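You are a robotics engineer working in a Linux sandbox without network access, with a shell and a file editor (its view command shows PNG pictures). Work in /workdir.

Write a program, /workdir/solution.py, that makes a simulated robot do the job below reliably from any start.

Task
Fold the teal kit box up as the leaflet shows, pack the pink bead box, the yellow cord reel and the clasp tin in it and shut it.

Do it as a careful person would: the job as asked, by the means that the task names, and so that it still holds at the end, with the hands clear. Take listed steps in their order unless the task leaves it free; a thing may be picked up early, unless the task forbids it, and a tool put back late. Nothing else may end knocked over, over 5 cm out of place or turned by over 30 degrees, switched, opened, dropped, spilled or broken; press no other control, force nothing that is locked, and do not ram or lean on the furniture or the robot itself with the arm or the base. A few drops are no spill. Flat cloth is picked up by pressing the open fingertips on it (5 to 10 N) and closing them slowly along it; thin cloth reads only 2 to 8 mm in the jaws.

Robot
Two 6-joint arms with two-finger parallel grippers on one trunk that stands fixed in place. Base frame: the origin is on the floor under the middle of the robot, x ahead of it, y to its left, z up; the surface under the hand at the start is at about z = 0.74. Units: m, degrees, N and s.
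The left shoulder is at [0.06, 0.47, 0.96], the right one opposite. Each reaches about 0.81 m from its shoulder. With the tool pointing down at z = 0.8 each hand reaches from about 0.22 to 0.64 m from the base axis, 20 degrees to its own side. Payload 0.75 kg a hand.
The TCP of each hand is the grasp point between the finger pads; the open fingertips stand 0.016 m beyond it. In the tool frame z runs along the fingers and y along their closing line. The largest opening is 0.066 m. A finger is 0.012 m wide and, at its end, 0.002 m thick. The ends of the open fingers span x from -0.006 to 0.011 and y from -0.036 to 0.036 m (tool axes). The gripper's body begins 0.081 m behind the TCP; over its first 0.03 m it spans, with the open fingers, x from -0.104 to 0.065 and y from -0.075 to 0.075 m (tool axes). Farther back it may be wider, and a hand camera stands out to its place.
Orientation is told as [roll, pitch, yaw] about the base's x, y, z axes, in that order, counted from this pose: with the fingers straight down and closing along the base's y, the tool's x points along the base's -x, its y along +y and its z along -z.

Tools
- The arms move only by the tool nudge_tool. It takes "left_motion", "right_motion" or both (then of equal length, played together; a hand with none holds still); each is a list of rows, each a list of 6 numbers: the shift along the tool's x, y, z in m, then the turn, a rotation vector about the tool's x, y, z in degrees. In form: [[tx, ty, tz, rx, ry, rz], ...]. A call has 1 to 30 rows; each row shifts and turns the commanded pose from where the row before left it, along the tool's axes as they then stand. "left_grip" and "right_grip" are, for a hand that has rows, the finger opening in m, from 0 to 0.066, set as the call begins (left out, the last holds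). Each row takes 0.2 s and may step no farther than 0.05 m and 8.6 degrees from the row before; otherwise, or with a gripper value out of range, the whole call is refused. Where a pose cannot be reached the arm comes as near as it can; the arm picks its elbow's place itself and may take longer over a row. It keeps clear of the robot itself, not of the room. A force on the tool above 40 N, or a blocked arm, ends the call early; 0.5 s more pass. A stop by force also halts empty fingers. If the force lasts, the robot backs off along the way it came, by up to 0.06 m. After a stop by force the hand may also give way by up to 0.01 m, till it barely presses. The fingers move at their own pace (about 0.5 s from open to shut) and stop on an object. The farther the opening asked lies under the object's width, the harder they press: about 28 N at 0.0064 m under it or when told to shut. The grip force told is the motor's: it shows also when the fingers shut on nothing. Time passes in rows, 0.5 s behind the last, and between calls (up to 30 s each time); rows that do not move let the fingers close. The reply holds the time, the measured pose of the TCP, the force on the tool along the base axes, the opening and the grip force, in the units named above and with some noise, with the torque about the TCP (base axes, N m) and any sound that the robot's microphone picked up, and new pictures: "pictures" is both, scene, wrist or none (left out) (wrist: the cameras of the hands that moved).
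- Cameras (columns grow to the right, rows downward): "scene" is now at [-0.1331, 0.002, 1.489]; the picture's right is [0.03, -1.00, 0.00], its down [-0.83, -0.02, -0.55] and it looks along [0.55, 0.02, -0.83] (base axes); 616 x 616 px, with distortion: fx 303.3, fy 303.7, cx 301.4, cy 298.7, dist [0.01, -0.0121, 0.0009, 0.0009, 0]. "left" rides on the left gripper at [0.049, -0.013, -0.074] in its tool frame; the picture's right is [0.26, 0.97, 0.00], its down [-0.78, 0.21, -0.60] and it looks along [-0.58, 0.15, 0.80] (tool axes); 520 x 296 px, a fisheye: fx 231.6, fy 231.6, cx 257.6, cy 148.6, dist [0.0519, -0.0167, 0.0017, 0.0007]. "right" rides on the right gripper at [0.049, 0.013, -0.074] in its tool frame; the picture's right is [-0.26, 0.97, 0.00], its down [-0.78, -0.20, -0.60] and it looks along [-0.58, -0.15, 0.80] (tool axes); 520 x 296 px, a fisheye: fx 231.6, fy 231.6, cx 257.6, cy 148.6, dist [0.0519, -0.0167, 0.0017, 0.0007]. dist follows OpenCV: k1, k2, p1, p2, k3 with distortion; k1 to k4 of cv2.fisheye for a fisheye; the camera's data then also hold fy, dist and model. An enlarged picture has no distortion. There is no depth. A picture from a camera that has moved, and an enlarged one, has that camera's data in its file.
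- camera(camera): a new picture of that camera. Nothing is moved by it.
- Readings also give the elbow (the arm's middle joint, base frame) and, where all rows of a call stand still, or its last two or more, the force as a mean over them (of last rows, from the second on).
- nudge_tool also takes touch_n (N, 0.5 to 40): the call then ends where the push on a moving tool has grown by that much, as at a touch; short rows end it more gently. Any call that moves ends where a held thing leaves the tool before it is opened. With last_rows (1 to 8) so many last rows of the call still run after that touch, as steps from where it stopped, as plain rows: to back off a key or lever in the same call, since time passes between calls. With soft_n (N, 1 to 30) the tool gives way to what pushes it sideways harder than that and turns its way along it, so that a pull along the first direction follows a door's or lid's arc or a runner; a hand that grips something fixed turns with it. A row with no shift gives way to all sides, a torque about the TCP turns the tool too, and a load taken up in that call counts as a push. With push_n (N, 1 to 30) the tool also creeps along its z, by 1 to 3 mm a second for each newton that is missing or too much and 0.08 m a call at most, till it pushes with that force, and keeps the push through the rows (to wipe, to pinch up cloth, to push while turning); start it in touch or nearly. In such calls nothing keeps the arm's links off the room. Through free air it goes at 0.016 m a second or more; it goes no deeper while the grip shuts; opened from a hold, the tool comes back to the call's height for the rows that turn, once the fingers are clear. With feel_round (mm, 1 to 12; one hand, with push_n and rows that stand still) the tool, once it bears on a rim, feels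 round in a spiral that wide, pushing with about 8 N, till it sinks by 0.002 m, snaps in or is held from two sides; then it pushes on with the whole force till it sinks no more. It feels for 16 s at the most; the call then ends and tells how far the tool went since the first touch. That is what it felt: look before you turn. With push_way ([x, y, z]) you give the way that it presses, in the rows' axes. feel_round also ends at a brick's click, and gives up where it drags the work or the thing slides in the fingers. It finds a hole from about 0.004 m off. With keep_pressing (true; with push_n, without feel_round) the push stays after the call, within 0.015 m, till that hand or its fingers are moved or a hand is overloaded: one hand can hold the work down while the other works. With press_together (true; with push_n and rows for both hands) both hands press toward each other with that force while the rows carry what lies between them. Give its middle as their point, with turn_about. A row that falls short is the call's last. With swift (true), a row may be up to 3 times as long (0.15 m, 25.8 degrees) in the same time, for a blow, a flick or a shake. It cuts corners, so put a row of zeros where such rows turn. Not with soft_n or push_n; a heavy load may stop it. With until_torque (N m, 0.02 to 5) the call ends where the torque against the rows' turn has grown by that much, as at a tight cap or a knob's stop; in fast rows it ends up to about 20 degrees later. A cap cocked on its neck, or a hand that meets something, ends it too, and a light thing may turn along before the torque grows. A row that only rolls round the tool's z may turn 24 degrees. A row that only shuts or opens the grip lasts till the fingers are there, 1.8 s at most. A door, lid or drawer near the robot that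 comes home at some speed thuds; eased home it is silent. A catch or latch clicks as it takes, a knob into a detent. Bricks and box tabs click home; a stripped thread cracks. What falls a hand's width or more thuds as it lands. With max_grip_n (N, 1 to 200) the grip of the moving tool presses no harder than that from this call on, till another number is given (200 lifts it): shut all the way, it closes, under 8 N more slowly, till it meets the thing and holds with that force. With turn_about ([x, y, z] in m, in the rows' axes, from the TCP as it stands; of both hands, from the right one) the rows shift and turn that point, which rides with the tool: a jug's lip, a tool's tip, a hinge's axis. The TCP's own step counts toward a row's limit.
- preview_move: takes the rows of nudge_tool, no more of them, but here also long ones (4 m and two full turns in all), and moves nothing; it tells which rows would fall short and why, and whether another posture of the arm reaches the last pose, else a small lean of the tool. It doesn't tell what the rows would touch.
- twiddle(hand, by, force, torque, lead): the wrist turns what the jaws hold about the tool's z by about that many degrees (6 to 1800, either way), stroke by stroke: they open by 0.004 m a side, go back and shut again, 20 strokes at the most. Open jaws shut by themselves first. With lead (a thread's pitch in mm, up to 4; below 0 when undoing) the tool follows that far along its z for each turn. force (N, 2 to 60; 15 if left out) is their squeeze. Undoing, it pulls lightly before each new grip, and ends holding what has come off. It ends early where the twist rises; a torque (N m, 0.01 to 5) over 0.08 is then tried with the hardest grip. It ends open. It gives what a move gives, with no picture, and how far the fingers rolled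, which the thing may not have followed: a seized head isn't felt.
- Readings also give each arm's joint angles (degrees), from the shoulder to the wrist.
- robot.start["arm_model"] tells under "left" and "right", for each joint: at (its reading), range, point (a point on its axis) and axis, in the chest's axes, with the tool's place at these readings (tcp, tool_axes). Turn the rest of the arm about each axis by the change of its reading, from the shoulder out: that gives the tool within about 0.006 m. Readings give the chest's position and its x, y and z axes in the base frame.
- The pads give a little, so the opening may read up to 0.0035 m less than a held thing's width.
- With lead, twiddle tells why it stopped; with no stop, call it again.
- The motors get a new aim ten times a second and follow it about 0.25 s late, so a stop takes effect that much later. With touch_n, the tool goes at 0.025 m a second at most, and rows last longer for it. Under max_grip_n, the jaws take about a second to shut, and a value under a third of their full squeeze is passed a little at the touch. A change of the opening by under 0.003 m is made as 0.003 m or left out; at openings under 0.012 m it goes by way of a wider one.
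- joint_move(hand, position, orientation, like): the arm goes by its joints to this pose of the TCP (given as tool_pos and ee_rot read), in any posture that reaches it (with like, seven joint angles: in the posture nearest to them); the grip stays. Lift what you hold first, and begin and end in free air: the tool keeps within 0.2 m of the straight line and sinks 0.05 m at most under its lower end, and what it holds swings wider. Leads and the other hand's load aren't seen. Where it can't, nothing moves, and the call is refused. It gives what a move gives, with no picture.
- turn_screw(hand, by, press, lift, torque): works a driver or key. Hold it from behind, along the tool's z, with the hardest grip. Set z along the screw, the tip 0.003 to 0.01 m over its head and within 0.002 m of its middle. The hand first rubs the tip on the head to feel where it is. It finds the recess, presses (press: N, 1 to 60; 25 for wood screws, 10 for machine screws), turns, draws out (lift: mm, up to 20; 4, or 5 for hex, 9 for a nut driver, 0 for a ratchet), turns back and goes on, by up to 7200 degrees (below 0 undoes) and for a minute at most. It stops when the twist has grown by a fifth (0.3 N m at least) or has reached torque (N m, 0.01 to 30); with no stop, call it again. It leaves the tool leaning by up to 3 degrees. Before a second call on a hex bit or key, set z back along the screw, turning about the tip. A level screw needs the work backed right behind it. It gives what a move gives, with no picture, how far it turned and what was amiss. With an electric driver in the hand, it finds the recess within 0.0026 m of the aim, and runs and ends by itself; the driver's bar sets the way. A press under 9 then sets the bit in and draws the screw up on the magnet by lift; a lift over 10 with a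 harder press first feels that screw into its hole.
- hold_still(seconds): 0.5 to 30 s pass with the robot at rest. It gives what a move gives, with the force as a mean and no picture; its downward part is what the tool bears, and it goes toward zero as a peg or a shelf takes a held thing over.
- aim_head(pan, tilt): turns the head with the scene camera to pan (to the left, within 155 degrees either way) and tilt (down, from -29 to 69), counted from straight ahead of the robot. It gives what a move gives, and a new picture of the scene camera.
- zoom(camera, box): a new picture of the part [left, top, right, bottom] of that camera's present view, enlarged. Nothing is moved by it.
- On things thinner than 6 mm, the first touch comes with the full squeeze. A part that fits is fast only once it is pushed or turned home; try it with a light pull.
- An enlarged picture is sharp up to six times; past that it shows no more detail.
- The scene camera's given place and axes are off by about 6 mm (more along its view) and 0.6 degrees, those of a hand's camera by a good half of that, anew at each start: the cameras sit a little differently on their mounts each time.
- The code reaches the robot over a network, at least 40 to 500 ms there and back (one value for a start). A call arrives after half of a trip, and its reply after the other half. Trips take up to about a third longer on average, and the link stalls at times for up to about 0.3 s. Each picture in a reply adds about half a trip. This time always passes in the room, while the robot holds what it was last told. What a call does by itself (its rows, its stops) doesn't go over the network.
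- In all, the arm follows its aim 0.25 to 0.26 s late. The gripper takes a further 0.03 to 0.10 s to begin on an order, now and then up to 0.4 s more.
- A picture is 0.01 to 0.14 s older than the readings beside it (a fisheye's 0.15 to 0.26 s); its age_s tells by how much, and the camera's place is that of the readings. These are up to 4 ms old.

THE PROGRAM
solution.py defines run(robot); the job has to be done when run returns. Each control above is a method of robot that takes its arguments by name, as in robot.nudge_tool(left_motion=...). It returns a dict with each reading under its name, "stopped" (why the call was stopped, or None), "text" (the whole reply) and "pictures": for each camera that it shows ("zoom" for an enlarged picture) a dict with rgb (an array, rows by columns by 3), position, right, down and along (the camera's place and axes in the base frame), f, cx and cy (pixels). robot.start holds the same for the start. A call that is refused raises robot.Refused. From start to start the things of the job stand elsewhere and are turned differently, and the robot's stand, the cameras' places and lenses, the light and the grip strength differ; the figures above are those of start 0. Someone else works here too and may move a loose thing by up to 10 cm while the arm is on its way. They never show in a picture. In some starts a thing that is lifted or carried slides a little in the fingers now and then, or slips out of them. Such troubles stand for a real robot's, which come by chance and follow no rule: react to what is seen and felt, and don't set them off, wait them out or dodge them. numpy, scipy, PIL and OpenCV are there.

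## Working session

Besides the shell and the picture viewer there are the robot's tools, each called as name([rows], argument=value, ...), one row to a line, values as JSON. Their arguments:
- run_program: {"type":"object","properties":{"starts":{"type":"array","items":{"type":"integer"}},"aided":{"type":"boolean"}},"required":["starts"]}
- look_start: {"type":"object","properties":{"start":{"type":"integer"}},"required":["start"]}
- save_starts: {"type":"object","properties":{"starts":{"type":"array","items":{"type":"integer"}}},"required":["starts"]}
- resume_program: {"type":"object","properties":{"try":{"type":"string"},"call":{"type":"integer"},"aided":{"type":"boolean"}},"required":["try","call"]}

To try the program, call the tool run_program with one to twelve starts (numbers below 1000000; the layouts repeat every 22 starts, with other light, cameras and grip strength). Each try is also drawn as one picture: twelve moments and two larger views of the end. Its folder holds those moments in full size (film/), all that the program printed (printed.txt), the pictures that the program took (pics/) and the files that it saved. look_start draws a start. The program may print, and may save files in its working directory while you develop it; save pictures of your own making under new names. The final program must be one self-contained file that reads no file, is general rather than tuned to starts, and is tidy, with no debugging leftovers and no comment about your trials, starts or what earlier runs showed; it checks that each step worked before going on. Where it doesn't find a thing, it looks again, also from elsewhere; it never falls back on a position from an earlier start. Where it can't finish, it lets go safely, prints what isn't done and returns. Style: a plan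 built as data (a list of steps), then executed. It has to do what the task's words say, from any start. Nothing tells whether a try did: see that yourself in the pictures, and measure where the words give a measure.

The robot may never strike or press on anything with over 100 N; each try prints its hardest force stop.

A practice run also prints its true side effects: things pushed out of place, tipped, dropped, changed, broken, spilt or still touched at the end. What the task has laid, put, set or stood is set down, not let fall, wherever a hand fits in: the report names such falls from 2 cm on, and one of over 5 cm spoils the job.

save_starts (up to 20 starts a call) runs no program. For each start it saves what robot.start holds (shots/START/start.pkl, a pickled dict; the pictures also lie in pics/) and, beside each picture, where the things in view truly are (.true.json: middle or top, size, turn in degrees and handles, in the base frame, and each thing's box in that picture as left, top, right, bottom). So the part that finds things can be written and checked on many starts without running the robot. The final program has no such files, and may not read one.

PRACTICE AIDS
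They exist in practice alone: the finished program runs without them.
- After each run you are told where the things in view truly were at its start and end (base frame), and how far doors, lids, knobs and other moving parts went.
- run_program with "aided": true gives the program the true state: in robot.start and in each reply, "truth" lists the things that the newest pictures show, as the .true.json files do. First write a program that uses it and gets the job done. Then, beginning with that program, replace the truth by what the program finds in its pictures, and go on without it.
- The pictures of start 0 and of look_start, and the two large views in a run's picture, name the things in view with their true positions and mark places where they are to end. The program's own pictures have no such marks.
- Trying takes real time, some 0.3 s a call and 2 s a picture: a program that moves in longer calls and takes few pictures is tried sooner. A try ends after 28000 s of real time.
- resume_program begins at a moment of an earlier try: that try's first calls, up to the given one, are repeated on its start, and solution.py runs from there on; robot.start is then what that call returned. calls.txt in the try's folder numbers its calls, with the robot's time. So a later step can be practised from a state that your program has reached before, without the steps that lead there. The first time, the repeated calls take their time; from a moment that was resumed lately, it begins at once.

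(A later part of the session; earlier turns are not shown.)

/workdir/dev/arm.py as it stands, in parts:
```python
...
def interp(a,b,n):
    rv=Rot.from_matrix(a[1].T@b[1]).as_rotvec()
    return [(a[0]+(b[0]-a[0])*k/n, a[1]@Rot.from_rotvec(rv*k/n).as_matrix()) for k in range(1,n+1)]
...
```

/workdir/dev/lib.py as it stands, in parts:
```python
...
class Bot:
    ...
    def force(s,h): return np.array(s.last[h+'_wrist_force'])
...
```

```bash
mkdir -p /workdir/dev2 && cd /workdir && cat > dev2/core.py <<'EOF'
import numpy as np
from scipy.spatial.transform import Rotation

TABLE = 740.0
UP = np.array([0.0, 0.0, 1.0])
DOWN_POSE = np.diag([-1.0, 1.0, -1.0])
FLANGE = np.array([[0.0, 0.0, 1.0], [0.0, 1.0, 0.0], [-1.0, 0.0, 0.0]])
UPPER_ARM, FOREARM, HAND = np.array([60.0, 0.0, 300.0]), 300.0, 200.0
JOINT_LOW = np.array([-170.0, -100.0, 6.0, -170.0, 8.0, -170.0])
JOINT_HIGH = np.array([170.0, 68.0, 175.0, 170.0, 123.0, 170.0])
STIFFNESS = np.array([2.6, 4.3, 4.2, 0.57, 1.4, 0.3])
TIP_X, TIP_Z, OPEN = 4.0, 16.0, 66.0


class Trouble(Exception):
    """A step cannot go on as planned."""


def sin(deg):
    return np.sin(np.radians(deg))


def cos(deg):
    return np.cos(np.radians(deg))


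def atan(y, x):
    return np.degrees(np.arctan2(y, x))


def unit(v):
    v = np.asarray(v, float)
    return v / np.linalg.norm(v)


def rx(deg):
    c, s = cos(deg), sin(deg)
    return np.array([[1, 0, 0], [0, c, -s], [0, s, c]])


def ry(deg):
    c, s = cos(deg), sin(deg)
    return np.array([[c, 0, s], [0, 1, 0], [-s, 0, c]])


def rz(deg):
    c, s = cos(deg), sin(deg)
    return np.array([[c, -s, 0], [s, c, 0], [0, 0, 1]])


def turn_of(vector):
    return Rotation.from_rotvec(vector, degrees=True).as_matrix()


def vector_of(matrix):
    return Rotation.from_matrix(matrix).as_rotvec(degrees=True)


def tool_axes(along, closing):
    z = unit(along)
    y = unit(closing - z * (closing @ z))
    return np.column_stack([np.cross(y, z), y, z])


def tip_pose(point, axes, side=0.0):
    """The tool's pose that puts a fingertip, `side` mm along the closing line, at `point`."""
    return point - axes @ [TIP_X, side, TIP_Z], axes


def between(a, b, shift, turn):
    """Poses from a (left out) to b in steps of at most `shift` mm and `turn` degrees."""
    swing = vector_of(a[1].T @ b[1])
    n = int(max(np.linalg.norm(b[0] - a[0]) / shift, np.linalg.norm(swing) / turn)) + 1
    return [(a[0] + (b[0] - a[0]) * k / n, a[1] @ turn_of(swing * k / n)) for k in range(1, n + 1)]


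class Arm:
    """Kinematics of one arm, its calibration, and how its soft joints trail their command."""

    def __init__(self, name):
        self.name = name
        self.sign = 1.0 if name == "right" else -1.0
        self.shoulder = np.array([60.0, -470.0 * self.sign, 960.0])
        self.cal = np.zeros(18)
        self.tipfix = np.zeros(3)
        self.way = np.zeros(6)
        self.bias = np.zeros(6)

    def chain(self, q):
        upper = rz(self.sign * q[0]) @ ry(q[1])
        fore = upper @ ry(q[2] - 90)
        rolled = fore @ rx(self.sign * q[3])
        hand = rolled @ ry(q[4]) @ rx(self.sign * q[5])
        elbow = self.shoulder + upper @ UPPER_ARM
        wrist = elbow + fore[:, 0] * FOREARM
        axes = [self.sign * UP, upper[:, 1], upper[:, 1], self.sign * fore[:, 0], rolled[:, 1], self.sign * hand[:, 0]]
        points = [self.shoulder, self.shoulder, elbow, wrist, wrist, wrist]
        return (wrist + hand[:, 0] * HAND, hand @ FLANGE), np.array(axes), np.array(points)

    def forward(self, q):
        return self.chain(q)[0]

    def inverse(self, pose):
        d = pose[0] - HAND * pose[1][:, 2] - self.shoulder
        span, upper = np.linalg.norm(d), np.linalg.norm(UPPER_ARM)
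        if span >= upper + FOREARM:
            raise Trouble(f"a pose is out of the {self.name} arm's reach")
        heading, slope = atan(d[1], d[0]), atan(d[2], np.hypot(d[0], d[1]))
        rise = slope + np.degrees(np.arccos((upper**2 + span**2 - FOREARM**2) / (2 * upper * span)))
        fall = np.degrees(np.arccos((FOREARM**2 + span**2 - upper**2) / (2 * FOREARM * span))) - slope
        lean = atan(UPPER_ARM[2], UPPER_ARM[0]) - rise
        m = (rz(heading) @ ry(fall)).T @ pose[1] @ FLANGE.T
        bend = np.degrees(np.arccos(np.clip(m[0, 0], -1, 1)))
        return np.array([self.sign * heading, lean, fall - lean + 90, self.sign * atan(m[1, 0], -m[2, 0]),
                         bend, self.sign * atan(m[0, 1], m[0, 2])])

    def read(self, reply):
        self.told = (1000 * np.array(reply[self.name + "_tool_pos"]),
                     Rotation.from_euler("xyz", reply[self.name + "_ee_rot"], degrees=True).as_matrix() @ DOWN_POSE)
        self.q = np.delete(reply[self.name + "_joint angles"], 2)
        self.force = np.array(reply[self.name + "_wrist_force"])
        self.opening = 1000 * reply[self.name + "_opening"]
        try:
            finer = self.inverse(self.told)
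        except Trouble:
            return
        if abs(finer - self.q).max() < 2:
            self.q = finer

    def pose(self, q=None, cal=None):
        """Where the tool truly is at these joint readings."""
        cal = self.cal if cal is None else cal
        p, axes = self.forward((self.q if q is None else q) + cal[:6])
        tilt = turn_of(cal[15:18])
        return self.shoulder + cal[12:15] + tilt @ (p - self.shoulder) + tilt @ axes @ self.tipfix, tilt @ axes

    def solve(self, pose):
        """The joint readings at which the tool truly has this pose."""
        tilt = turn_of(self.cal[15:18])
        p = self.shoulder + (pose[0] - pose[1] @ self.tipfix - self.shoulder - self.cal[12:15]) @ tilt
        q = self.inverse((p, tilt.T @ pose[1])) - self.cal[:6]
        if (q < JOINT_LOW).any() or (q > JOINT_HIGH).any():
            raise Trouble(f"a pose lies beyond the {self.name} arm's joint limits {q.round()}")
        return q

    def tip(self, side=0.0):
        p, axes = self.pose()
        return p + axes @ [TIP_X, side, TIP_Z]

    def torques(self, q, force, offset=(0.0, 0.0, 0.0)):
        """Joint torques (N m) with which a point of the tool exerts a force."""
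        (p, tool), axes, points = self.chain(q)
        return np.cross(axes, p + tool @ offset - points) @ force / 1000

    def sag_and_friction(self, q):
        lever = self.torques(q, -UP, (0.0, 0.0, -0.7 * HAND))
        lever[3:] /= 0.3
        sag = np.array([0, 0.33, 0.05, 0, 0, 0]) - np.array([0, 3.3, 1.5, 1.2, 0.8, 0]) * lever
        friction = np.array([0.17, 0.22, 0.2, 0.12, 0.22, 0.12]) + np.array([0, 1.75, 0.6, 0, 0, 0]) * abs(lever)
        return sag, friction

    def aim(self, q, force=None):
        """The command that brings the joints to q, the fingertips pressing with `force`."""
        step = q - self.goal
        moved = abs(step) > 0.05
        self.way = np.where(moved, np.sign(step), self.way)
        self.goal = np.where(moved, q, self.goal)
        sag, friction = self.sag_and_friction(q)
        press = 0 if force is None else self.torques(q, force, (TIP_X, 0, TIP_Z)) / STIFFNESS
        return q + sag + self.way * friction + self.bias + press


class Rig:
    """Both arms, moved through true poses (mm, base frame)."""

    def __init__(self, robot):
        self.robot = robot
        self.arms = {name: Arm(name) for name in ("left", "right")}
        self.take(robot.start)
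        for arm in self.arms.values():
            self.forget(arm)

    def take(self, reply):
        self.reply = reply
        for arm in self.arms.values():
            arm.read(reply)
        return reply

    @staticmethod
    def forget(arm):
        arm.command, arm.goal, arm.sent = arm.told, arm.q.copy(), arm.q.copy()
        arm.way, arm.bias = np.zeros(6), np.zeros(6)

    def travel(self, arm, pose):
        """A free move by the joints, after which the commanded pose is known exactly."""
        arm.goal, arm.bias = arm.q.copy(), np.zeros(6)
        q = arm.aim(arm.solve(pose))
        p, axes = arm.forward(q)
        angles = Rotation.from_matrix(axes @ DOWN_POSE).as_euler("xyz", degrees=True)
        self.take(self.robot.joint_move(hand=arm.name, position=(p / 1000).tolist(), orientation=angles.tolist(),
                                        like=np.insert(q, 2, 0.0).tolist()))
        arm.command, arm.sent = (p, axes), q
        if self.reply["stopped"]:
            self.forget(arm)
            raise Trouble(self.reply["stopped"])

    def send(self, arm, commands, grip=None, **options):
        """Plays commanded joint angles as rows; returns why it was stopped, if it was."""
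        poses = [arm.command]
        for q in commands:
            poses += between(poses[-1], arm.forward(q), 48, 8.4)
        rows = [np.r_[a[1].T @ (b[0] - a[0]) / 1000, vector_of(a[1].T @ b[1])].tolist() for a, b in zip(poses, poses[1:])]
        if grip is not None:
            options[arm.name + "_grip"] = float(np.clip(grip, 0, OPEN)) / 1000
        for first in range(0, len(rows), 30):
            self.take(self.robot.nudge_tool(**{arm.name + "_motion": rows[first:first + 30]}, **options))
            if self.reply["stopped"]:
                self.forget(arm)
                return self.reply["stopped"]
        arm.command, arm.sent = poses[-1], commands[-1]

    def move(self, arm, poses, step=20.0, turn=7.0, force=None, rest=1, **options):
        """Leads the tool through true poses, in rows of `step` mm and `turn` degrees."""
        path = [arm.pose(arm.goal)]
        for pose in poses:
            path += between(path[-1], pose, step, turn)
        joints = [arm.solve(pose) for pose in path[1:]]
        for _ in range(3):
            commands = [arm.aim(q, force) for q in joints]
            stop = self.send(arm, commands + commands[-1:] * rest, **options)
            if not stop:
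                return
            if "left the tool" not in stop:
                break
            joints = joints[int(np.argmin([np.linalg.norm(q - arm.q) for q in joints])):]
        raise Trouble(stop)

    def settle(self, arm, pose, tolerance=0.8, **options):
        """Goes to a pose in free air and trims away what the joints' friction leaves."""
        self.move(arm, [pose], **options)
        for _ in range(4):
            now = arm.pose()
            if np.hypot(*(now[0] - pose[0])[:2]) < tolerance and abs(now[0][2] - pose[0][2]) < 2 * tolerance \
                    and np.linalg.norm(vector_of(now[1].T @ pose[1])) < 0.5:
                break
            target = arm.solve(pose)
            error = target - arm.q
            arm.bias += np.where(error * arm.way > 0, error, 0.5 * error * (abs(error) > 0.05))
            arm.goal = arm.q.copy()
            self.send(arm, [arm.aim(target)] * 2)
EOF
cat > dev2/dbg.py <<'EOF'
import pickle,glob,os,numpy as np
from core import *
np.set_printoptions(precision=1,suppress=True,linewidth=200)
def log(*a):
    with open('log.txt','a') as f: print(*a,file=f)
SKIP=('t:','left_','right_','chest','head','left joints','right joints','stops so far','hardest')
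def angles(r):
    return ' '.join(''.join(w[0] for w in t['name'].split()[3:])+'=%g'%t['now'] for t in sorted(r.get('truth',[]),key=lambda t:t['name']) if 'now' in t and abs(t['now'])>0.9 and t['name'].startswith('teal'))
class DRig(Rig):
    """records state after every call so that a resumed try finds it again"""
    def __init__(s,robot):
        s.hist=[]; s.state={}; s.n0=0; s.seen=set(); super().__init__(robot)
        if robot.start['t']>0:
            for f in sorted(glob.glob('/workdir/runs/*/st.pkl'))[::-1]:
                H=pickle.load(open(f,'rb')); m=[i for i,e in enumerate(H) if e['t']<=robot.start['t']+1e-6]
                if m and robot.start['t']-H[m[-1]]['t']<4 and np.allclose(H[m[-1]]['p'],robot.start['left_tool_pos']+robot.start['right_tool_pos'],atol=1.5e-3):
                    s.hist=H[:m[-1]+1]; s.arms,s.state=pickle.loads(s.hist[-1]['s']); s.take(robot.start); log('resumed',f); break
            else: log('NO RESUME STATE')
        else:
            cal=pickle.load(open('/workdir/tmp/c8.pkl','rb'))
            for h,a in s.arms.items(): a.cal=cal[h]
            s.arms['right'].tipfix=np.array([.3,.8,-1]); s.arms['left'].tipfix=np.array([1.2,2,1])
        s.L,s.R=s.arms['left'],s.arms['right']
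    def take(s,r):
        for l in r['text'].split('\n'):
            if l.strip() and not l.startswith(SKIP) and 'so far' not in l and not l.startswith('picture'): log('    >',l[:220])
        return super().take(r)
    def rec(s):
        s.hist.append({'t':s.reply['t'],'p':s.reply['left_tool_pos']+s.reply['right_tool_pos'],'s':pickle.dumps((s.arms,s.state))}); pickle.dump(s.hist,open('st.pkl','wb'))
    def send(s,*a,**k):
        r=super().send(*a,**k); s.rec(); return r
    def travel(s,*a,**k):
        super().travel(*a,**k); s.rec()
    def n(s): return '#%d'%s.robot._n
PIV={'':(0,0),' right side':(-86.6,0),' left side':(86.6,0),' front wall':(0,86.6),' back wall':(0,-86.6)}
class TBox:
    def __init__(s,rig): s.rig=rig; s.ang={}; s.update()
    def update(s,r=None):
        r=r or s.rig.robot.camera(camera='scene'); T={t['name'][12:]:t for t in r['truth'] if t['name'].startswith('teal kit box')}; s.T=T; s.truth=r['truth']
        s.ang.update({''.join(w[0] for w in n.split()):t['now'] for n,t in T.items() if 'now' in t})
        P=dict(PIV)
        if abs(T.get(' back wall',{}).get('now',9))<3:
            P[' lid']=(0,-139.8)
            if abs(T.get(' lid',{}).get('now',9))<3: P[' lid flap']=(0,-303)
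        k=[n for n in P if n in T]; X=np.array([P[n] for n in k]); Y=np.array([T[n].get('pivot',T[n]['centre'])[:2] for n in k])*1000
        if len(k)<2: log('no truth',angles(r)); return
        x=X-X.mean(0); y=Y-Y.mean(0); s.yaw=atan((x[:,0]*y[:,1]-x[:,1]*y[:,0]).sum(),(x*y).sum()); s.R=rz(s.yaw); s.c=np.r_[Y.mean(0)-s.R[:2,:2]@X.mean(0),TABLE]
        log('box',s.rig.n(),s.c[:2],round(s.yaw,1),len(k),angles(r))
    def at(s,X,Y,Z): return s.c+s.R@[X,Y,Z]
    def way(s,X,Y,Z=0): return s.R@unit([X,Y,Z])
    def of(s,p): return (p-s.c)@s.R
EOF
cat > solution.py <<'EOF'
import sys; sys.path.insert(0,'/workdir/dev2')
from dbg import *
def run(robot):
    g=DRig(robot); B=TBox(g); rng=np.random.default_rng(0)
    for a,Ys in((g.L,(40,170)),(g.R,(-330,-120))):
        for i in range(5):
            P=B.at(rng.uniform(-120,30),rng.uniform(*Ys),12); R=tool_axes(-UP,B.way(*[(0,1),(1,0)][i%2]))
            try:
                g.travel(a,tip_pose(P+100*UP,R)); e0=a.tip()-P-100*UP
                g.move(a,[tip_pose(P,R)]); e1=a.tip()-P; n=robot._n
                g.settle(a,tip_pose(P,R)); log(a.name,e0,e1,a.tip()-P,vector_of(a.pose()[1]@R.T),robot._n-n,a.bias*10)
                g.move(a,[tip_pose(P+100*UP,R)])
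            except (Trouble,robot.Refused) as e: log('trouble',e)
    # drag with push_n
    a=g.R; P=B.at(0,-100,3); d=unit(np.r_[(P-a.shoulder)[:2],0]); R=tool_axes(d*.2-UP,np.cross(UP,d))
    g.travel(g.L,(np.array([300,300,930.]),DOWN_POSE))
    g.travel(a,tip_pose(P+100*UP,R)); g.move(a,[tip_pose(P+10*UP,R)],grip=66); g.move(a,[tip_pose(P,R)],step=3,force=-12*UP,rest=2); log('press',a.force,B.of(a.tip()))
    for s in([-30,20,0],[-26,0,0]):
        P=P+s; g.move(a,[tip_pose(P,R)],step=6,force=-12*UP,rest=2); log('drag',a.force,a.tip()-P); B.update()
    g.move(a,[tip_pose(P+100*UP,R)]); B.update()
EOF
```

```text
(no output)
```

run_program(starts=[8], aided=true)

```text
start 8: the program ran to its end; ended at 134 s after 78 calls; force stops 0; side effects: none; picture: runs/023_start8/film.png
truly, at the start (base frame, m): teal kit box middle [0.446, 0.062, 0.741], turned 180.0 degrees; pink bead box middle [0.488, 0.357, 0.75], turned -105.0 degrees; teal kit box inside top [0.446, 0.06, 0.743], turned 180.0 degrees; yellow cord reel middle [0.666, 0.228, 0.75], turned 134.0 degrees; clasp tin middle [0.611, -0.292, 0.749], turned 34.0 degrees; teal kit box right lid wing middle [0.344, -0.163, 0.741], turned to 0.0 degrees (shut 90.0, open 0.0); teal kit box right back ear middle [0.333, -0.051, 0.741], turned to 0.0 degrees (shut 90.0, open 0.0); teal kit box lid middle [0.446, -0.16, 0.741], turned to 0.0 degrees (shut 90.0, open 0.0); teal kit box back wall middle [0.446, -0.052, 0.741], turned to -0.0 degrees (shut 90.0, open 0.0); teal kit box right front ear middle [0.333, 0.174, 0.741], turned to -0.0 degrees (shut 90.0, open 0.0); teal kit box wall top middle [0.446, 0.205, 0.741], turned to -0.0 degrees (shut 90.0, open 0.0); teal kit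 box inner wall middle [0.446, 0.234, 0.741], turned to -0.0 degrees (shut 90.0, open 0.0); teal kit box front wall middle [0.446, 0.175, 0.741], turned to -0.0 degrees (shut 90.0, open 0.0); teal kit box lid flap middle [0.446, -0.263, 0.741], turned to 0.0 degrees (shut 90.0, open 0.0); teal kit box right side middle [0.333, 0.062, 0.741], turned to -0.0 degrees (shut 90.0, open 0.0); teal kit box left lid wing middle [0.549, -0.163, 0.741], turned to 0.0 degrees (shut 90.0, open 0.0)
truly, at the end (base frame, m): teal kit box middle [0.407, 0.078, 0.742], turned 179.0 degrees; pink bead box middle [0.488, 0.357, 0.75], turned -105.0 degrees; teal kit box inside top [0.407, 0.077, 0.743], turned 179.0 degrees; yellow cord reel middle [0.666, 0.228, 0.75], turned 134.0 degrees; clasp tin middle [0.611, -0.292, 0.749], turned 34.0 degrees; teal kit box back wall middle [0.405, -0.035, 0.742], turned to 0.0 degrees (shut 90.0, open 0.0); teal kit box right back ear middle [0.292, -0.032, 0.742], turned to 0.1 degrees (shut 90.0, open 0.0); teal kit box lid middle [0.402, -0.143, 0.742], turned to -0.0 degrees (shut 90.0, open 0.0); teal kit box left back ear middle [0.518, -0.037, 0.742], turned to 0.1 degrees (shut 90.0, open 0.0); teal kit box right side middle [0.294, 0.081, 0.742], turned to 0.1 degrees (shut 90.0, open 0.0); teal kit box right lid wing middle [0.3, -0.144, 0.742], turned to 0.0 degrees (shut 90.0, open 0.0); teal kit box left side middle [0.52, 0.076, 0.742], turned to 0.1 degrees (shut 90.0, open 0.0); teal kit box left lid wing middle [0.505, -0.149, 0.742], turned to 0.0 degrees (shut 90.0, open 0.0); teal kit box right front ear middle [0.297, 0.193, 0.742], turned to -0.0 degrees (shut 90.0, open 0.0); teal kit box inner wall middle [0.411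, 0.251, 0.742], turned to -0.0 degrees (shut 90.0, open 0.0); teal kit box wall top middle [0.41, 0.221, 0.741], turned to 0.0 degrees (shut 90.0, open 0.0)
truly, parts that move: teal kit box right lid wing turns from 90 (shut) to 0 (open) degrees: 0 at the start, 0 to 0 on the way, 0 at the end; teal kit box right back ear turns from 90 (shut) to 0 (open) degrees: 0 at the start, 0 to 0.1 on the way, 0.1 at the end; teal kit box lid turns from 90 (shut) to 0 (open) degrees: 0 at the start, 0 to 0 on the way, -0 at the end; teal kit box back wall turns from 90 (shut) to 0 (open) degrees: -0 at the start, -0 to -0 on the way, 0 at the end; teal kit box right front ear turns from 90 (shut) to 0 (open) degrees: -0 at the start, -0 to -0 on the way, -0 at the end; teal kit box wall top turns from 90 (shut) to 0 (open) degrees: -0 at the start, -0 to -0 on the way, 0 at the end; teal kit box inner wall turns from 90 (shut) to 0 (open) degrees: -0 at the start, -0 to -0 on the way, -0 at the end; teal kit box front wall turns from 90 (shut) to 0 (open) degrees: -0 at the start, -0 to -0 on the way, -0 at the end
```

```bash
cd /workdir; dev/l | cut -c1-250
```

```text
box #2 [446.1  61.8] -0.0 6 
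left [-0.8  0.5  0.4] [-0.8 -0.6 -0.2] [-0.  -0.4  1.3] [ 0.2  0.2 -0.3] 3 [ 0.1 -0.8 -1.2 -0.7  0.8  0.9]
left [-0.7 -0.1 -1.8] [-1.  -0.6 -0.6] [ 0.1 -0.6  0.7] [ 0.1 -0.2 -0.3] 5 [ 0.3 -2.2  0.4 -0.7  0.2 -0. ]
left [-0.2  0.4 -0.6] [-0.2  0.6 -0.8] [ 0.2  0.4 -0.1] [ 0. -0. -0.] 3 [-0.3 -2.5 -0.4 -0.8 -0.3 -0.8]
left [-0.8 -0.4 -1.2] [-1.3 -0.4  0.1] [-0.3  0.2 -0. ] [0.  0.1 0.1] 5 [-0.5 -4.   2.   1.2 -1.5 -1.8]
left [ 0.1  0.8 -1.5] [0.3 1.9 0. ] [-0.  -0.7  0.1] [ 0. -0.  0.] 4 [ 1.1 -1.2 -1.3 -0.9 -0.9  1.7]
right [0.5 1.1 0.3] [ 0.  -0.7 -0.6] [ 0.2  0.3 -0.1] [0.2 0.1 0.1] 3 [-0.3 -1.9 -1.1  1.5  0.  -0.6]
right [-0.7 -0.9 -1.1] [ 0.6 -0.7 -0.2] [-0.1  0.4  0.3] [ 0.  -0.   0.1] 5 [-0.3 -2.6  1.8  1.7 -1.4 -2. ]
right [-0.6 -1.3 -1.6] [ 1.1  0.3 -0.9] [1.4 1.4 2.1] [ 0.5 -0.4 -0.4] 5 [ 0.1 -3.8 -0.2  0.9 -2.3  0.6]
right [-0.6 -0.2 -0.8] [-1.3 -0.4  0.2] [ 0.6 -0.2 -0.5] [ 0.3 -0.2  0.1] 3 [-0.1 -0.9  1.1  0.1 -3.2  0.6]
right [ 0.6  0.6 -1.2] [ 0.1  0.1 -0.4] [-0.2  0.  -0.8] [-0.2 -0.   0. ] 1 [0. 0. 0. 0. 0. 0.]
press [-5.9 -6.3 21.3] [  -2.6 -102.5    3.5]
drag [6.7 0.2 8.3] [ 5.8 -6.3  0.8]
box #75 [430.4  76.7] -1.0 7 
drag [7.7 4.2 8.3] [ 7.2 -5.1  1. ]
box #77 [409.2  78.4] -1.2 7 
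box #79 [407.3  78.3] -1.4 5 
```

```bash
cd /workdir && python3 - <<'EOF'
s=open('dev2/core.py').read()
a=s.index("    def sag_and_friction"); b=s.index("class Rig:")
s=s[:a]+'''    def aim(self, q, force=None):
        """The command that brings the joints to q, the fingertips pressing with `force`."""
        step = q - self.goal
        moved = abs(step) > 0.05
        self.way = np.where(moved, np.sign(step), self.way)
        self.goal = np.where(moved, q, self.goal)
        load = SAG * self.torques(q, UP, (0.0, 0.0, -0.7 * HAND))
        if force is not None:
            load += self.torques(q, force, (TIP_X, 0, TIP_Z)) / STIFFNESS
        return q + SLACK + load + self.way * (FRICTION + FRICTION_GAIN * abs(load)) + self.bias


'''+s[b:]
s=s.replace("TIP_X, TIP_Z, OPEN","""SAG = np.array([0.0, 3.3, 1.5, 4.0, 2.7, 0.0])
SLACK = np.array([0.0, 0.2, 0.05, 0.0, 0.0, 0.0])
FRICTION = np.array([0.17, 0.22, 0.2, 0.12, 0.2, 0.12])
FRICTION_GAIN = np.array([0.0, 0.53, 0.4, 0.0, 0.0, 0.0])
TIP_X, TIP_Z, OPEN""",1)
a=s.index("    def settle")
s=s[:a]+'''    def settle(self, arm, pose, **options):
        """Goes to a pose in free air and trims away what the joints' friction leaves."""
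        self.move(arm, [pose], **options)
        target = arm.solve(pose)
        for _ in range(2):
            now = arm.pose()
            if np.linalg.norm((now[0] - pose[0]) * [1, 1, 0.6]) < 1.2 and np.linalg.norm(vector_of(now[1].T @ pose[1])) < 0.6:
                break
            error = target - arm.q
            arm.bias += error * np.where(error * arm.way > 0, 0.9, 0.3)
            arm.goal = arm.q.copy()
            self.send(arm, [arm.aim(target)] * 2)
'''
open('dev2/core.py','w').write(s)
EOF
cat > dev2/prim.py <<'EOF'
from dbg import *
SAFE=125
def comfort(arm,poses):
    try: Q=np.array([arm.solve(p) for p in poses])
    except Trouble: return 1e6
    return abs(Q[:,5]).max()+5*max(0,25-Q[:,4].min())+300*(abs(np.diff(Q[:,5])).max(initial=0)>150)
def rise(g,a,z=SAFE,**k):
    p,R=a.pose(a.goal); low=min(a.tip(-33)[2],a.tip(33)[2])-TABLE
    if low<z-5:
        for back in(0,15,30,60):
            try: return g.move(a,[(p+(z-low)*UP+back*unit(np.r_[(a.shoulder-p)[:2],0]),R)],step=25,rest=0,**k)
            except Trouble as e:
                if 'reach' not in str(e): raise
def approach(g,a,pose,grip,**k):
    rise(g,a); low=(pose[0]+pose[1]@[TIP_X,0,TIP_Z])[2]-TABLE
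    for back in(0,15,30,60):
        top=(pose[0]+max(0,SAFE-low)*UP+back*unit(np.r_[(a.shoulder-pose[0])[:2],0]),pose[1])
        try: a.solve(top); break
        except Trouble: pass
    g.travel(a,top); g.settle(a,pose,grip=grip,**k)
def park(g,a):
    rise(g,a); g.travel(a,(np.array([300,-330*a.sign,930.]),DOWN_POSE))
class Plane:
    """tool poses across a crease: s outward from the hinge, z up; lean towards the parent; w opening"""
    def __init__(s,g,a,H,u,leans=(0,20,45)):
        s.g,s.a,s.H,s.u=g,a,H,u; c={}
        for s.sg in(1,-1): c[s.sg]=comfort(a,[s.pose(0,0,l,60) for l in leans])
        s.sg=min(c,key=c.get)
    def pose(s,x,z,lean,w): return tip_pose(s.H+s.u*x+UP*z,tool_axes(s.u*sin(lean)-UP*cos(lean),-s.sg*s.u),s.sg*w/2)
    def go(s,*pts,**k): s.g.move(s.a,[s.pose(*p) for p in pts],**k)
    def show(s,tag):
        a=s.a; w=a.opening; f=lambda p:np.array([(p-s.H)@s.u,p[2]-s.H[2]]); R=a.pose()[1]; v=np.cross(UP,s.u)
        log(f"{tag:8s} {s.g.n()} f1={f(a.tip(s.sg*w/2))} f2={f(a.tip(-s.sg*w/2))} v={(a.tip()-s.H)@v:.1f} a={atan(R[:,2]@s.u,-R[2,2]):.1f} w={w:.1f} F={np.array([a.force@s.u,a.force@v,a.force[2]])}",angles(s.g.reply))
def lift(g,B,a,X,Y,u,L,d=2,S=12,F=14,lean=48,l0=-2):
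    G=Plane(g,a,B.at(X,Y,0),B.way(*u)); w=min(66,L+d+4); log('--- lift',X,Y,G.sg)
    approach(g,a,G.pose(-d,12,l0,w),w)
    G.go((-d,3,l0,w),step=3,rest=0); G.go((-d,3,l0,w),force=-F*UP); G.show('press')
    G.go((-d,3,l0,w),force=-F*UP,grip=0,max_grip_n=S,rest=5); G.show('squeeze')
    w2=a.opening; x=-d+(w-w2)/2
    G.go(*[(x,3,k,w2) for k in np.linspace(l0,lean,11)[1:]],force=-F*UP,pictures='wrist',rest=0); G.show('lean')
    G.go((x,12,lean,w2),(x,12,lean,w2),(x,45,10,w2),grip=w2+8); G.show('open')
def over(g,B,a,X,Y,u,L,th,lean=48,S=20,keep=False):
    G=Plane(g,a,B.at(X,Y,0),B.way(*u)); c=L*cos(th)+1.5*sin(th); hh=L*sin(th); w=min(66,c+8); log('--- over',X,Y,G.sg)
    G.go((-2,45,0,w),grip=w); G.go((-2,2,0,w),step=8); G.show('down')
    top=L-hh+1
    G.go((-2,2,0,w),grip=0,max_grip_n=S,rest=3); G.show('squeeze')
    G.go((0,top-1,0,0),step=4); G.show('raise')
    r=max(a.tip()[2]-TABLE,top)
    G.go(*[(-r*sin(k),r*cos(k)-2,k,0) for k in np.linspace(0,lean,9)[1:]],pictures='wrist'); G.show('lean')
    if keep: return G,r
    G.go(*[(-r*sin(k),r*cos(k),k,0) for k in np.linspace(lean,-10,8)[1:]])
    G.go(*[(r*sin(10),r,-10,0)]*2,(10,L+15,0,0),grip=30); G.show('up')
def reach_axes(a,P,tilt=.25,y=None):
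    d=unit(np.r_[(P-a.shoulder)[:2],0]); z=d*tilt-UP
    if y is None: return tool_axes(z,np.cross(UP,d))
    return min((tool_axes(z,y*s) for s in(1,-1)),key=lambda R:comfort(a,[tip_pose(P,R)]))
def hold(g,a,P,R=None,F=10):
    R=reach_axes(a,P) if R is None else R
    approach(g,a,tip_pose(P+10*UP,R),0,max_grip_n=200); g.move(a,[tip_pose(P,R)],step=4,rest=0); g.move(a,[tip_pose(P,R)],force=-F*UP); log('hold',g.n(),a.tip()-P,a.force)
def drag(g,B,a,X,Y,goal,F=14):
    P=B.at(X,Y,3); R=reach_axes(a,P,.2); approach(g,a,tip_pose(P+10*UP,R),66); g.move(a,[tip_pose(P,R)],step=3,rest=0); g.move(a,[tip_pose(P,R)],force=-F*UP); log('press',a.force)
    T=rz(goal[2]-B.yaw); P=np.r_[goal[:2],TABLE]+rz(goal[2])@[X,Y,3]; R=T@R
    g.move(a,[tip_pose(P,R)],step=6,turn=2,force=-F*UP,rest=2); log('drag',a.force,a.tip()-P); rise(g,a); B.update()
def ear(g,B,a,sx,sy,side=73,tilt=30,r=38,depth=14,wend=15):
    log('--- ear',sx,sy); z=B.way(0,-sy*sin(tilt),-cos(tilt)); zt=51*sin(side)+1.5-depth; x0=86.6+(zt-1.5)*cos(side)/sin(side)
    def pose(sg,u,v,zz,w): return tip_pose(B.at(sx*(x0-u),sy*(83.2+v),zz),tool_axes(z,B.way(-sx*sg,0)),sg*w/2)
    sg=min((1,-1),key=lambda sg:comfort(a,[pose(sg,0,r,zt,66),pose(sg,r,-r,zt,66)])); P=lambda *k:pose(sg,*k)
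    def arc(t): k=np.interp(t,[0,60,90,120],[9,9,7,5]); return P(r*sin(t)-k*cos(t),r*cos(t)+k*sin(t),zt,66)
    def show(tag):
        p=B.of(a.tip(sg*a.opening/2)); log(tag,g.n(),'u,v,z',np.array([x0-sx*p[0],sy*p[1]-83.2,p[2]]),round(a.opening,1),a.force,angles(g.reply))
    approach(g,a,P(-22,r,zt,66),66); show('at')
    for seg in((0,20,40,60),(75,90,105,120)):
        g.move(a,[arc(t) for t in seg],step=8,pictures='wrist'); show('t%d'%seg[-1])
    for w in(40,26,wend):
        g.move(a,[P(w-1.5,-np.sqrt(max(r*r-(w-3)**2,400)),zt,w)],grip=w,step=6,pictures='wrist',max_grip_n=200); show('w%d'%w)
    g.move(a,[P(44,-r,zt,66),P(44,-r,zt,66),P(44,-r,100,66)],grip=66,pictures='wrist'); show('up')
EOF
cat > solution.py <<'EOF'
import sys; sys.path.insert(0,'/workdir/dev2')
from prim import *
def run(robot):
    g=DRig(robot); B=TBox(g)
    drag(g,B,g.R,0,-80,(388,80,0)); park(g,g.R)
    for sx in(1,-1):
        lift(g,B,g.L,sx*86.6,30,(sx,0),53.2); over(g,B,g.L,sx*86.6,30,(sx,0),53.2,21)
        rise(g,g.L); B.update()
    hold(g,g.R,B.at(0,-60,3))
    for sx in(1,-1): ear(g,B,g.L,sx,1)
    park(g,g.L); park(g,g.R); B.update()
EOF
```

```text
(no output)
```

resume_program(try="023_start8", call=78, aided=true)

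```text
start 8: the program ran to its end; ended at 298 s after 77 calls; force stops 0; side effects: none; picture: runs/024_start8/film.png
truly, at the start (base frame, m): teal kit box middle [0.446, 0.062, 0.741], turned 180.0 degrees; pink bead box middle [0.488, 0.357, 0.75], turned -105.0 degrees; teal kit box inside top [0.446, 0.06, 0.743], turned 180.0 degrees; yellow cord reel middle [0.666, 0.228, 0.75], turned 134.0 degrees; clasp tin middle [0.611, -0.292, 0.749], turned 34.0 degrees; teal kit box right lid wing middle [0.344, -0.163, 0.741], turned to 0.0 degrees (shut 90.0, open 0.0); teal kit box right back ear middle [0.333, -0.051, 0.741], turned to 0.0 degrees (shut 90.0, open 0.0); teal kit box lid middle [0.446, -0.16, 0.741], turned to 0.0 degrees (shut 90.0, open 0.0); teal kit box back wall middle [0.446, -0.052, 0.741], turned to -0.0 degrees (shut 90.0, open 0.0); teal kit box right front ear middle [0.333, 0.174, 0.741], turned to -0.0 degrees (shut 90.0, open 0.0); teal kit box wall top middle [0.446, 0.205, 0.741], turned to -0.0 degrees (shut 90.0, open 0.0); teal kit box inner wall middle [0.446, 0.234, 0.741], turned to -0.0 degrees (shut 90.0, open 0.0); teal kit box front wall middle [0.446, 0.175, 0.741], turned to -0.0 degrees (shut 90.0, open 0.0); teal kit box lid flap middle [0.446, -0.263, 0.741], turned to 0.0 degrees (shut 90.0, open 0.0); teal kit box right side middle [0.333, 0.062, 0.741], turned to -0.0 degrees (shut 90.0, open 0.0); teal kit box left lid wing middle [0.549, -0.163, 0.741], turned to 0.0 degrees (shut 90.0, open 0.0)
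truly, at the end (base frame, m): teal kit box middle [0.357, 0.075, 0.741], turned -177.0 degrees; pink bead box middle [0.488, 0.357, 0.75], turned -105.0 degrees; teal kit box inside top [0.358, 0.074, 0.743], turned -177.0 degrees; yellow cord reel middle [0.666, 0.228, 0.75], turned 134.0 degrees; clasp tin middle [0.611, -0.292, 0.749], turned 34.0 degrees; teal kit box inner wall middle [0.349, 0.248, 0.742], turned to -0.1 degrees (shut 90.0, open 0.0); teal kit box lid flap middle [0.374, -0.249, 0.741], turned to 0.0 degrees (shut 90.0, open 0.0); teal kit box wall top middle [0.35, 0.218, 0.742], turned to -0.1 degrees (shut 90.0, open 0.0); teal kit box front wall middle [0.352, 0.188, 0.742], turned to 0.1 degrees (shut 90.0, open 0.0); teal kit box right front ear middle [0.239, 0.182, 0.741], turned to -0.0 degrees (shut 90.0, open 0.0); teal kit box right lid wing middle [0.266, -0.154, 0.742], turned to 0.0 degrees (shut 90.0, open 0.0); teal kit box lid middle [0.369, -0.146, 0.741], turned to 0.0 degrees (shut 90.0, open 0.0); teal kit box left front ear middle [0.465, 0.193, 0.743], turned to 0.3 degrees (shut 90.0, open 0.0); teal kit box left lid wing middle [0.471, -0.144, 0.742], turned to 0.4 degrees (shut 90.0, open 0.0); teal kit box right side middle [0.244, 0.07, 0.741], turned to -1.6 degrees (shut 90.0, open 0.0); teal kit box right back ear middle [0.25, -0.043, 0.741], turned to 0.3 degrees (shut 90.0, open 0.0)
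truly, parts that move: teal kit box right lid wing turns from 90 (shut) to 0 (open) degrees: 0 at the start, 0 to 0 on the way, 0 at the end; teal kit box right back ear turns from 90 (shut) to 0 (open) degrees: 0 at the start, 0 to 0.3 on the way, 0.3 at the end; teal kit box lid turns from 90 (shut) to 0 (open) degrees: 0 at the start, 0 to 0 on the way, 0 at the end; teal kit box back wall turns from 90 (shut) to 0 (open) degrees: -0 at the start, -0 to 0.1 on the way, -0 at the end; teal kit box right front ear turns from 90 (shut) to 0 (open) degrees: -0 at the start, -0 to -0 on the way, -0 at the end; teal kit box wall top turns from 90 (shut) to 0 (open) degrees: -0 at the start, -0.1 to -0 on the way, -0.1 at the end; teal kit box inner wall turns from 90 (shut) to 0 (open) degrees: -0 at the start, -0.1 to -0 on the way, -0.1 at the end; teal kit box front wall turns from 90 (shut) to 0 (open) degrees: -0 at the start, -0 to 0.2 on the way, 0.1 at the end
```

```bash
cd /workdir; dev/l | cut -c1-220
```

```text
    > taken
    > taken
resumed /workdir/runs/023_start8/st.pkl
box #2 [407.3  78.3] -1.4 5 
press [ 6.4  7.  14.1]
drag [ 8.1  5.2 12.5] [ 7.7 -4.1  0.9]
box #12 [393.7  74.3] -0.6 5 
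--- lift 86.6 30 -1
press    #19 f1=[-2.2  1.2] f2=[56.4 -0.9] v=1.0 a=-2.0 w=58.7 F=[ 5.  -3.4 14.1] 
squeeze  #20 f1=[-1.7  1. ] f2=[53.6 -1.2] v=0.8 a=-2.2 w=55.4 F=[-0.5  0.8 13.4] 
lean     #21 f1=[6.3 4.4] f2=[9.8 8. ] v=4.7 a=45.4 w=5.0 F=[-0.4  0.2  2.7] ls=3.9
open     #22 f1=[-3.1 44.3] f2=[59.7 55.6] v=0.7 a=10.3 w=63.8 F=[-5.7  4.2  0.2] ls=3.5
--- over 86.6 30 -1
down     #24 f1=[-2.4  2.7] f2=[57.4  2.8] v=1.2 a=0.1 w=59.8 F=[ 0.9 -0.5  2. ] ls=3.5
squeeze  #25 f1=[28.2  1.2] f2=[28.2  1.2] v=2.2 a=0.1 w=0.0 F=[ 3.7 -2.8  8.1] 
raise    #26 f1=[-0.8 32.8] f2=[-0.8 32.8] v=-0.5 a=0.1 w=0.0 F=[ 5.2 -4.9 -1.9] ls=3.5
lean     #27 f1=[-26.3  22. ] f2=[-26.3  22. ] v=-1.6 a=47.9 w=0.0 F=[ 0.5 -1.3  0.4] ls=3.5
up       #29 f1=[-5.6 67. ] f2=[24.4 67. ] v=0.3 a=-0.0 w=30.0 F=[ 5.6 -5.1 -1.4] ls=3.5
box #31 [374.2  69.8] 1.3 7 ls=3.5
--- lift -86.6 30 1
press    #37 f1=[-0.2 -0.3] f2=[59.  -2.4] v=-2.3 a=-2.0 w=59.2 F=[-1.5  3.   4.6] ls=3.5
squeeze  #38 f1=[31.7 -5.6] f2=[31.7 -5.6] v=-6.1 a=-1.7 w=0.0 F=[ 0.5 -1.5  1.6] ls=3.5
lean     #39 f1=[25.3 -2.1] f2=[25.3 -2.1] v=-6.7 a=46.1 w=0.0 F=[ 5.6 -5.8 12.8] ls=3.5 rs=-2.6
open     #40 f1=[23.2 43.2] f2=[31.  44.6] v=0.2 a=10.0 w=8.0 F=[-2.5  2.8 -1.7] ls=3.6 rs=-1.6
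--- over -86.6 30 1
down     #42 f1=[-1.4  1.9] f2=[56.3  1.7] v=-0.2 a=-0.2 w=57.7 F=[-0.4 -0.5  0.8] ls=3.6 rs=-1.6
squeeze  #43 f1=[28.   0.9] f2=[28.   0.9] v=-0.2 a=-0.1 w=0.0 F=[ 0.5 -0.2  1.2] ls=3.6 rs=-1.6
raise    #44 f1=[-0.9 32. ] f2=[-0.9 32. ] v=-1.7 a=-0.0 w=0.0 F=[ 0.3 -0.7 -1.4] ls=3.6 rs=-1.6
lean     #45 f1=[-26.9  20.4] f2=[-26.9  20.4] v=-1.5 a=47.8 w=0.0 F=[ 3.6 -4.2  1. ] ls=3.6 rs=-1.6
up       #47 f1=[-5.7 67.1] f2=[24.3 67.2] v=-0.1 a=0.2 w=30.0 F=[ 0.3  0.1 -1.4] ls=3.6 rs=-1.6
box #49 [357.4  75.4] 3.0 5 ls=3.6 rs=-1.6
    > right hand out of reach, approached as far as the arm can: row 1 (row 1: the arm would meet the other arm; short by 0.021 m and 1.0 degrees)
    > right hand out of reach, approached as far as the arm can: row 1 (row 1: the arm would meet the other arm; short by 0.032 m and 0.0 degrees)
    > right hand out of reach, approached as far as the arm can: row 1 (row 1: the arm would meet the other arm; short by 0.046 m and 0.0 degrees)
    > right hand out of reach, approached as far as the arm can: row 1 (row 1: the arm would meet the other arm; short by 0.003 m and 0.0 degrees)
    > right hand out of reach, approached as far as the arm can: row 1 (row 1: the arm would meet the other arm; short by 0.014 m and 2.0 degrees)
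hold #55 [ -0.5   1.4 119. ] [-1.9 -1.2  1. ]
--- ear 1 1
at #57 u,v,z [-21.8  38.6  36.4] 66.0 [ 0.1 -0.3  1.5] ls=3.6 rs=-1.6
t60 #58 u,v,z [28.7 27.1 34.3] 66.0 [ 3.4 -2.  -2.1] ls=3.6 rs=-1.6
t120 #59 u,v,z [ 36.1 -14.5  36.1] 66.0 [-3.1  2.4  1.2] ls=3.6 rs=-1.6
w40 #60 u,v,z [ 39.2 -20.4  34.3] 40.0 [ 3.8 -2.1 -2.1] ls=3.6 rs=-1.6
w26 #61 u,v,z [ 25.1 -31.   36.1] 26.0 [-2.6  1.3  1.4] ls=3.6 rs=-1.6
w15 #62 u,v,z [ 14.  -36.8  36.1] 15.0 [-2.8  2.2  1. ] ls=3.6 rs=-1.6
up #63 u,v,z [ 44.7 -38.8  98.5] 65.8 [ 0.3  0.7 -1.6] ls=3.6 rs=-1.6
--- ear -1 1
    > left hand out of reach, approached as far as the arm can: row 2 (row 2: the arm would meet the robot's body; short by 0.009 m and 0.0 degrees)
    > left hand out of reach, approached as far as the arm can: row 1 (row 1: the arm would meet the robot's body; short by 0.038 m and 5.0 degrees)
    > left hand out of reach, approached as far as the arm can: row 1 (row 1: the arm would meet the robot's body; short by 0.035 m and 7.0 degrees)
at #68 u,v,z [-23.1  38.5  97.5] 65.8 [0.2 0.2 1.3] ls=3.6 rs=-1.6
t60 #69 u,v,z [26.1 -5.3 97.4] 65.8 [-1.7  1.3  1.2] ls=3.6 rs=-1.6
t120 #70 u,v,z [ 27.7 -54.4 105.9] 65.8 [-2.   1.5  0.9] ls=3.6 rs=-1.6
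w40 #71 u,v,z [ 32.1 -70.5 107.6] 39.8 [-2.6  2.4  1.4] ls=3.6 rs=-1.6
w26 #72 u,v,z [ 15.8 -78.1 108.5] 25.8 [-0.8  0.3  0.1] ls=3.6 rs=-1.6
w15 #73 u,v,z [  4.3 -81.1 108. ] 14.8 [-1.8  3.1 -0.5] ls=3.6 rs=-1.6
up #74 u,v,z [  64.  -118.5  211.6] 65.9 [-1.4  0.3 -1.4] ls=3.6 rs=-1.6
box #78 [357.2  75.3] 2.8 3 rs=-1.6
```

```bash
cd /workdir
cat > solution.py <<'EOF'
import sys; sys.path.insert(0,'/workdir/dev2')
from prim import *
def run(robot):
    g=DRig(robot); B=TBox(g); a=g.L; park(g,g.R)
    for X,u,mode in((75,1,'open'),(-60,-1,'open'),(75,1,'push'),(-60,-1,'push')):
        G=Plane(g,a,B.at(X,30,0),B.way(u,0)); w=58; log(X,mode)
        approach(g,a,G.pose(0,12,1,w),w); G.go((0,3,1,w),step=3,rest=0); G.go((0,3,1,w),force=-20*UP)
        for k in(1,4,10,20,30,40,48):
            q0=a.q.copy()
            if mode=='open': G.go((0,3,k,w),force=-20*UP,turn=4,rest=0)
            else: G.go((0,3,k,w),force=-20*UP,turn=2,rest=0,push_n=20,push_way=(a.pose()[1].T@-UP).tolist())
            log(k,a.force,B.of(a.tip(G.sg*w/2))-[X,30,0],'lag',a.sent-a.q,'dq',(a.q-q0)[:3],a.way[:3])
        G.go((0,60,10,w)); rise(g,a)
    B.update()
EOF
```

```text
(no output)
```

resume_program(try="023_start8", call=78, aided=true)

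```text
start 8: the program ran to its end; ended at 236 s after 61 calls; force stops 0; side effects: none; picture: runs/025_start8/film.png
truly, at the start (base frame, m): teal kit box middle [0.446, 0.062, 0.741], turned 180.0 degrees; pink bead box middle [0.488, 0.357, 0.75], turned -105.0 degrees; teal kit box inside top [0.446, 0.06, 0.743], turned 180.0 degrees; yellow cord reel middle [0.666, 0.228, 0.75], turned 134.0 degrees; clasp tin middle [0.611, -0.292, 0.749], turned 34.0 degrees; teal kit box right lid wing middle [0.344, -0.163, 0.741], turned to 0.0 degrees (shut 90.0, open 0.0); teal kit box right back ear middle [0.333, -0.051, 0.741], turned to 0.0 degrees (shut 90.0, open 0.0); teal kit box lid middle [0.446, -0.16, 0.741], turned to 0.0 degrees (shut 90.0, open 0.0); teal kit box back wall middle [0.446, -0.052, 0.741], turned to -0.0 degrees (shut 90.0, open 0.0); teal kit box right front ear middle [0.333, 0.174, 0.741], turned to -0.0 degrees (shut 90.0, open 0.0); teal kit box wall top middle [0.446, 0.205, 0.741], turned to -0.0 degrees (shut 90.0, open 0.0); teal kit box inner wall middle [0.446, 0.234, 0.741], turned to -0.0 degrees (shut 90.0, open 0.0); teal kit box front wall middle [0.446, 0.175, 0.741], turned to -0.0 degrees (shut 90.0, open 0.0); teal kit box lid flap middle [0.446, -0.263, 0.741], turned to 0.0 degrees (shut 90.0, open 0.0); teal kit box right side middle [0.333, 0.062, 0.741], turned to -0.0 degrees (shut 90.0, open 0.0); teal kit box left lid wing middle [0.549, -0.163, 0.741], turned to 0.0 degrees (shut 90.0, open 0.0)
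truly, at the end (base frame, m): teal kit box middle [0.399, 0.086, 0.742], turned 177.0 degrees; pink bead box middle [0.488, 0.357, 0.75], turned -105.0 degrees; teal kit box inside top [0.399, 0.084, 0.743], turned 177.0 degrees; yellow cord reel middle [0.666, 0.228, 0.75], turned 134.0 degrees; clasp tin middle [0.611, -0.292, 0.749], turned 34.0 degrees; teal kit box right side middle [0.286, 0.092, 0.742], turned to 0.1 degrees (shut 90.0, open 0.0); teal kit box right front ear middle [0.293, 0.204, 0.742], turned to 0.0 degrees (shut 90.0, open 0.0); teal kit box front wall middle [0.405, 0.199, 0.742], turned to 0.2 degrees (shut 90.0, open 0.0); teal kit box right back ear middle [0.281, -0.021, 0.742], turned to 0.2 degrees (shut 90.0, open 0.0); teal kit box wall top middle [0.407, 0.229, 0.742], turned to -0.0 degrees (shut 90.0, open 0.0); teal kit box back wall middle [0.394, -0.028, 0.742], turned to -0.0 degrees (shut 90.0, open 0.0); teal kit box lid flap middle [0.382, -0.239, 0.741], turned to -0.0 degrees (shut 90.0, open 0.0); teal kit box inner wall middle [0.409, 0.258, 0.742], turned to -0.0 degrees (shut 90.0, open 0.0); teal kit box left side middle [0.512, 0.08, 0.742], turned to 0.2 degrees (shut 90.0, open 0.0); teal kit box left front ear middle [0.518, 0.192, 0.742], turned to 0.0 degrees (shut 90.0, open 0.0); teal kit box left back ear middle [0.506, -0.033, 0.742], turned to 0.1 degrees (shut 90.0, open 0.0)
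truly, parts that move: teal kit box right lid wing turns from 90 (shut) to 0 (open) degrees: 0 at the start, 0 to 0 on the way, 0 at the end; teal kit box right back ear turns from 90 (shut) to 0 (open) degrees: 0 at the start, 0 to 0.2 on the way, 0.2 at the end; teal kit box lid turns from 90 (shut) to 0 (open) degrees: 0 at the start, 0 to 0 on the way, -0 at the end; teal kit box back wall turns from 90 (shut) to 0 (open) degrees: -0 at the start, -0 to -0 on the way, -0 at the end; teal kit box right front ear turns from 90 (shut) to 0 (open) degrees: -0 at the start, -0 to -0 on the way, 0 at the end; teal kit box wall top turns from 90 (shut) to 0 (open) degrees: -0 at the start, -0 to -0 on the way, -0 at the end; teal kit box inner wall turns from 90 (shut) to 0 (open) degrees: -0 at the start, -0 to -0 on the way, -0 at the end; teal kit box front wall turns from 90 (shut) to 0 (open) degrees: -0 at the start, -0 to 0.2 on the way, 0.2 at the end
```

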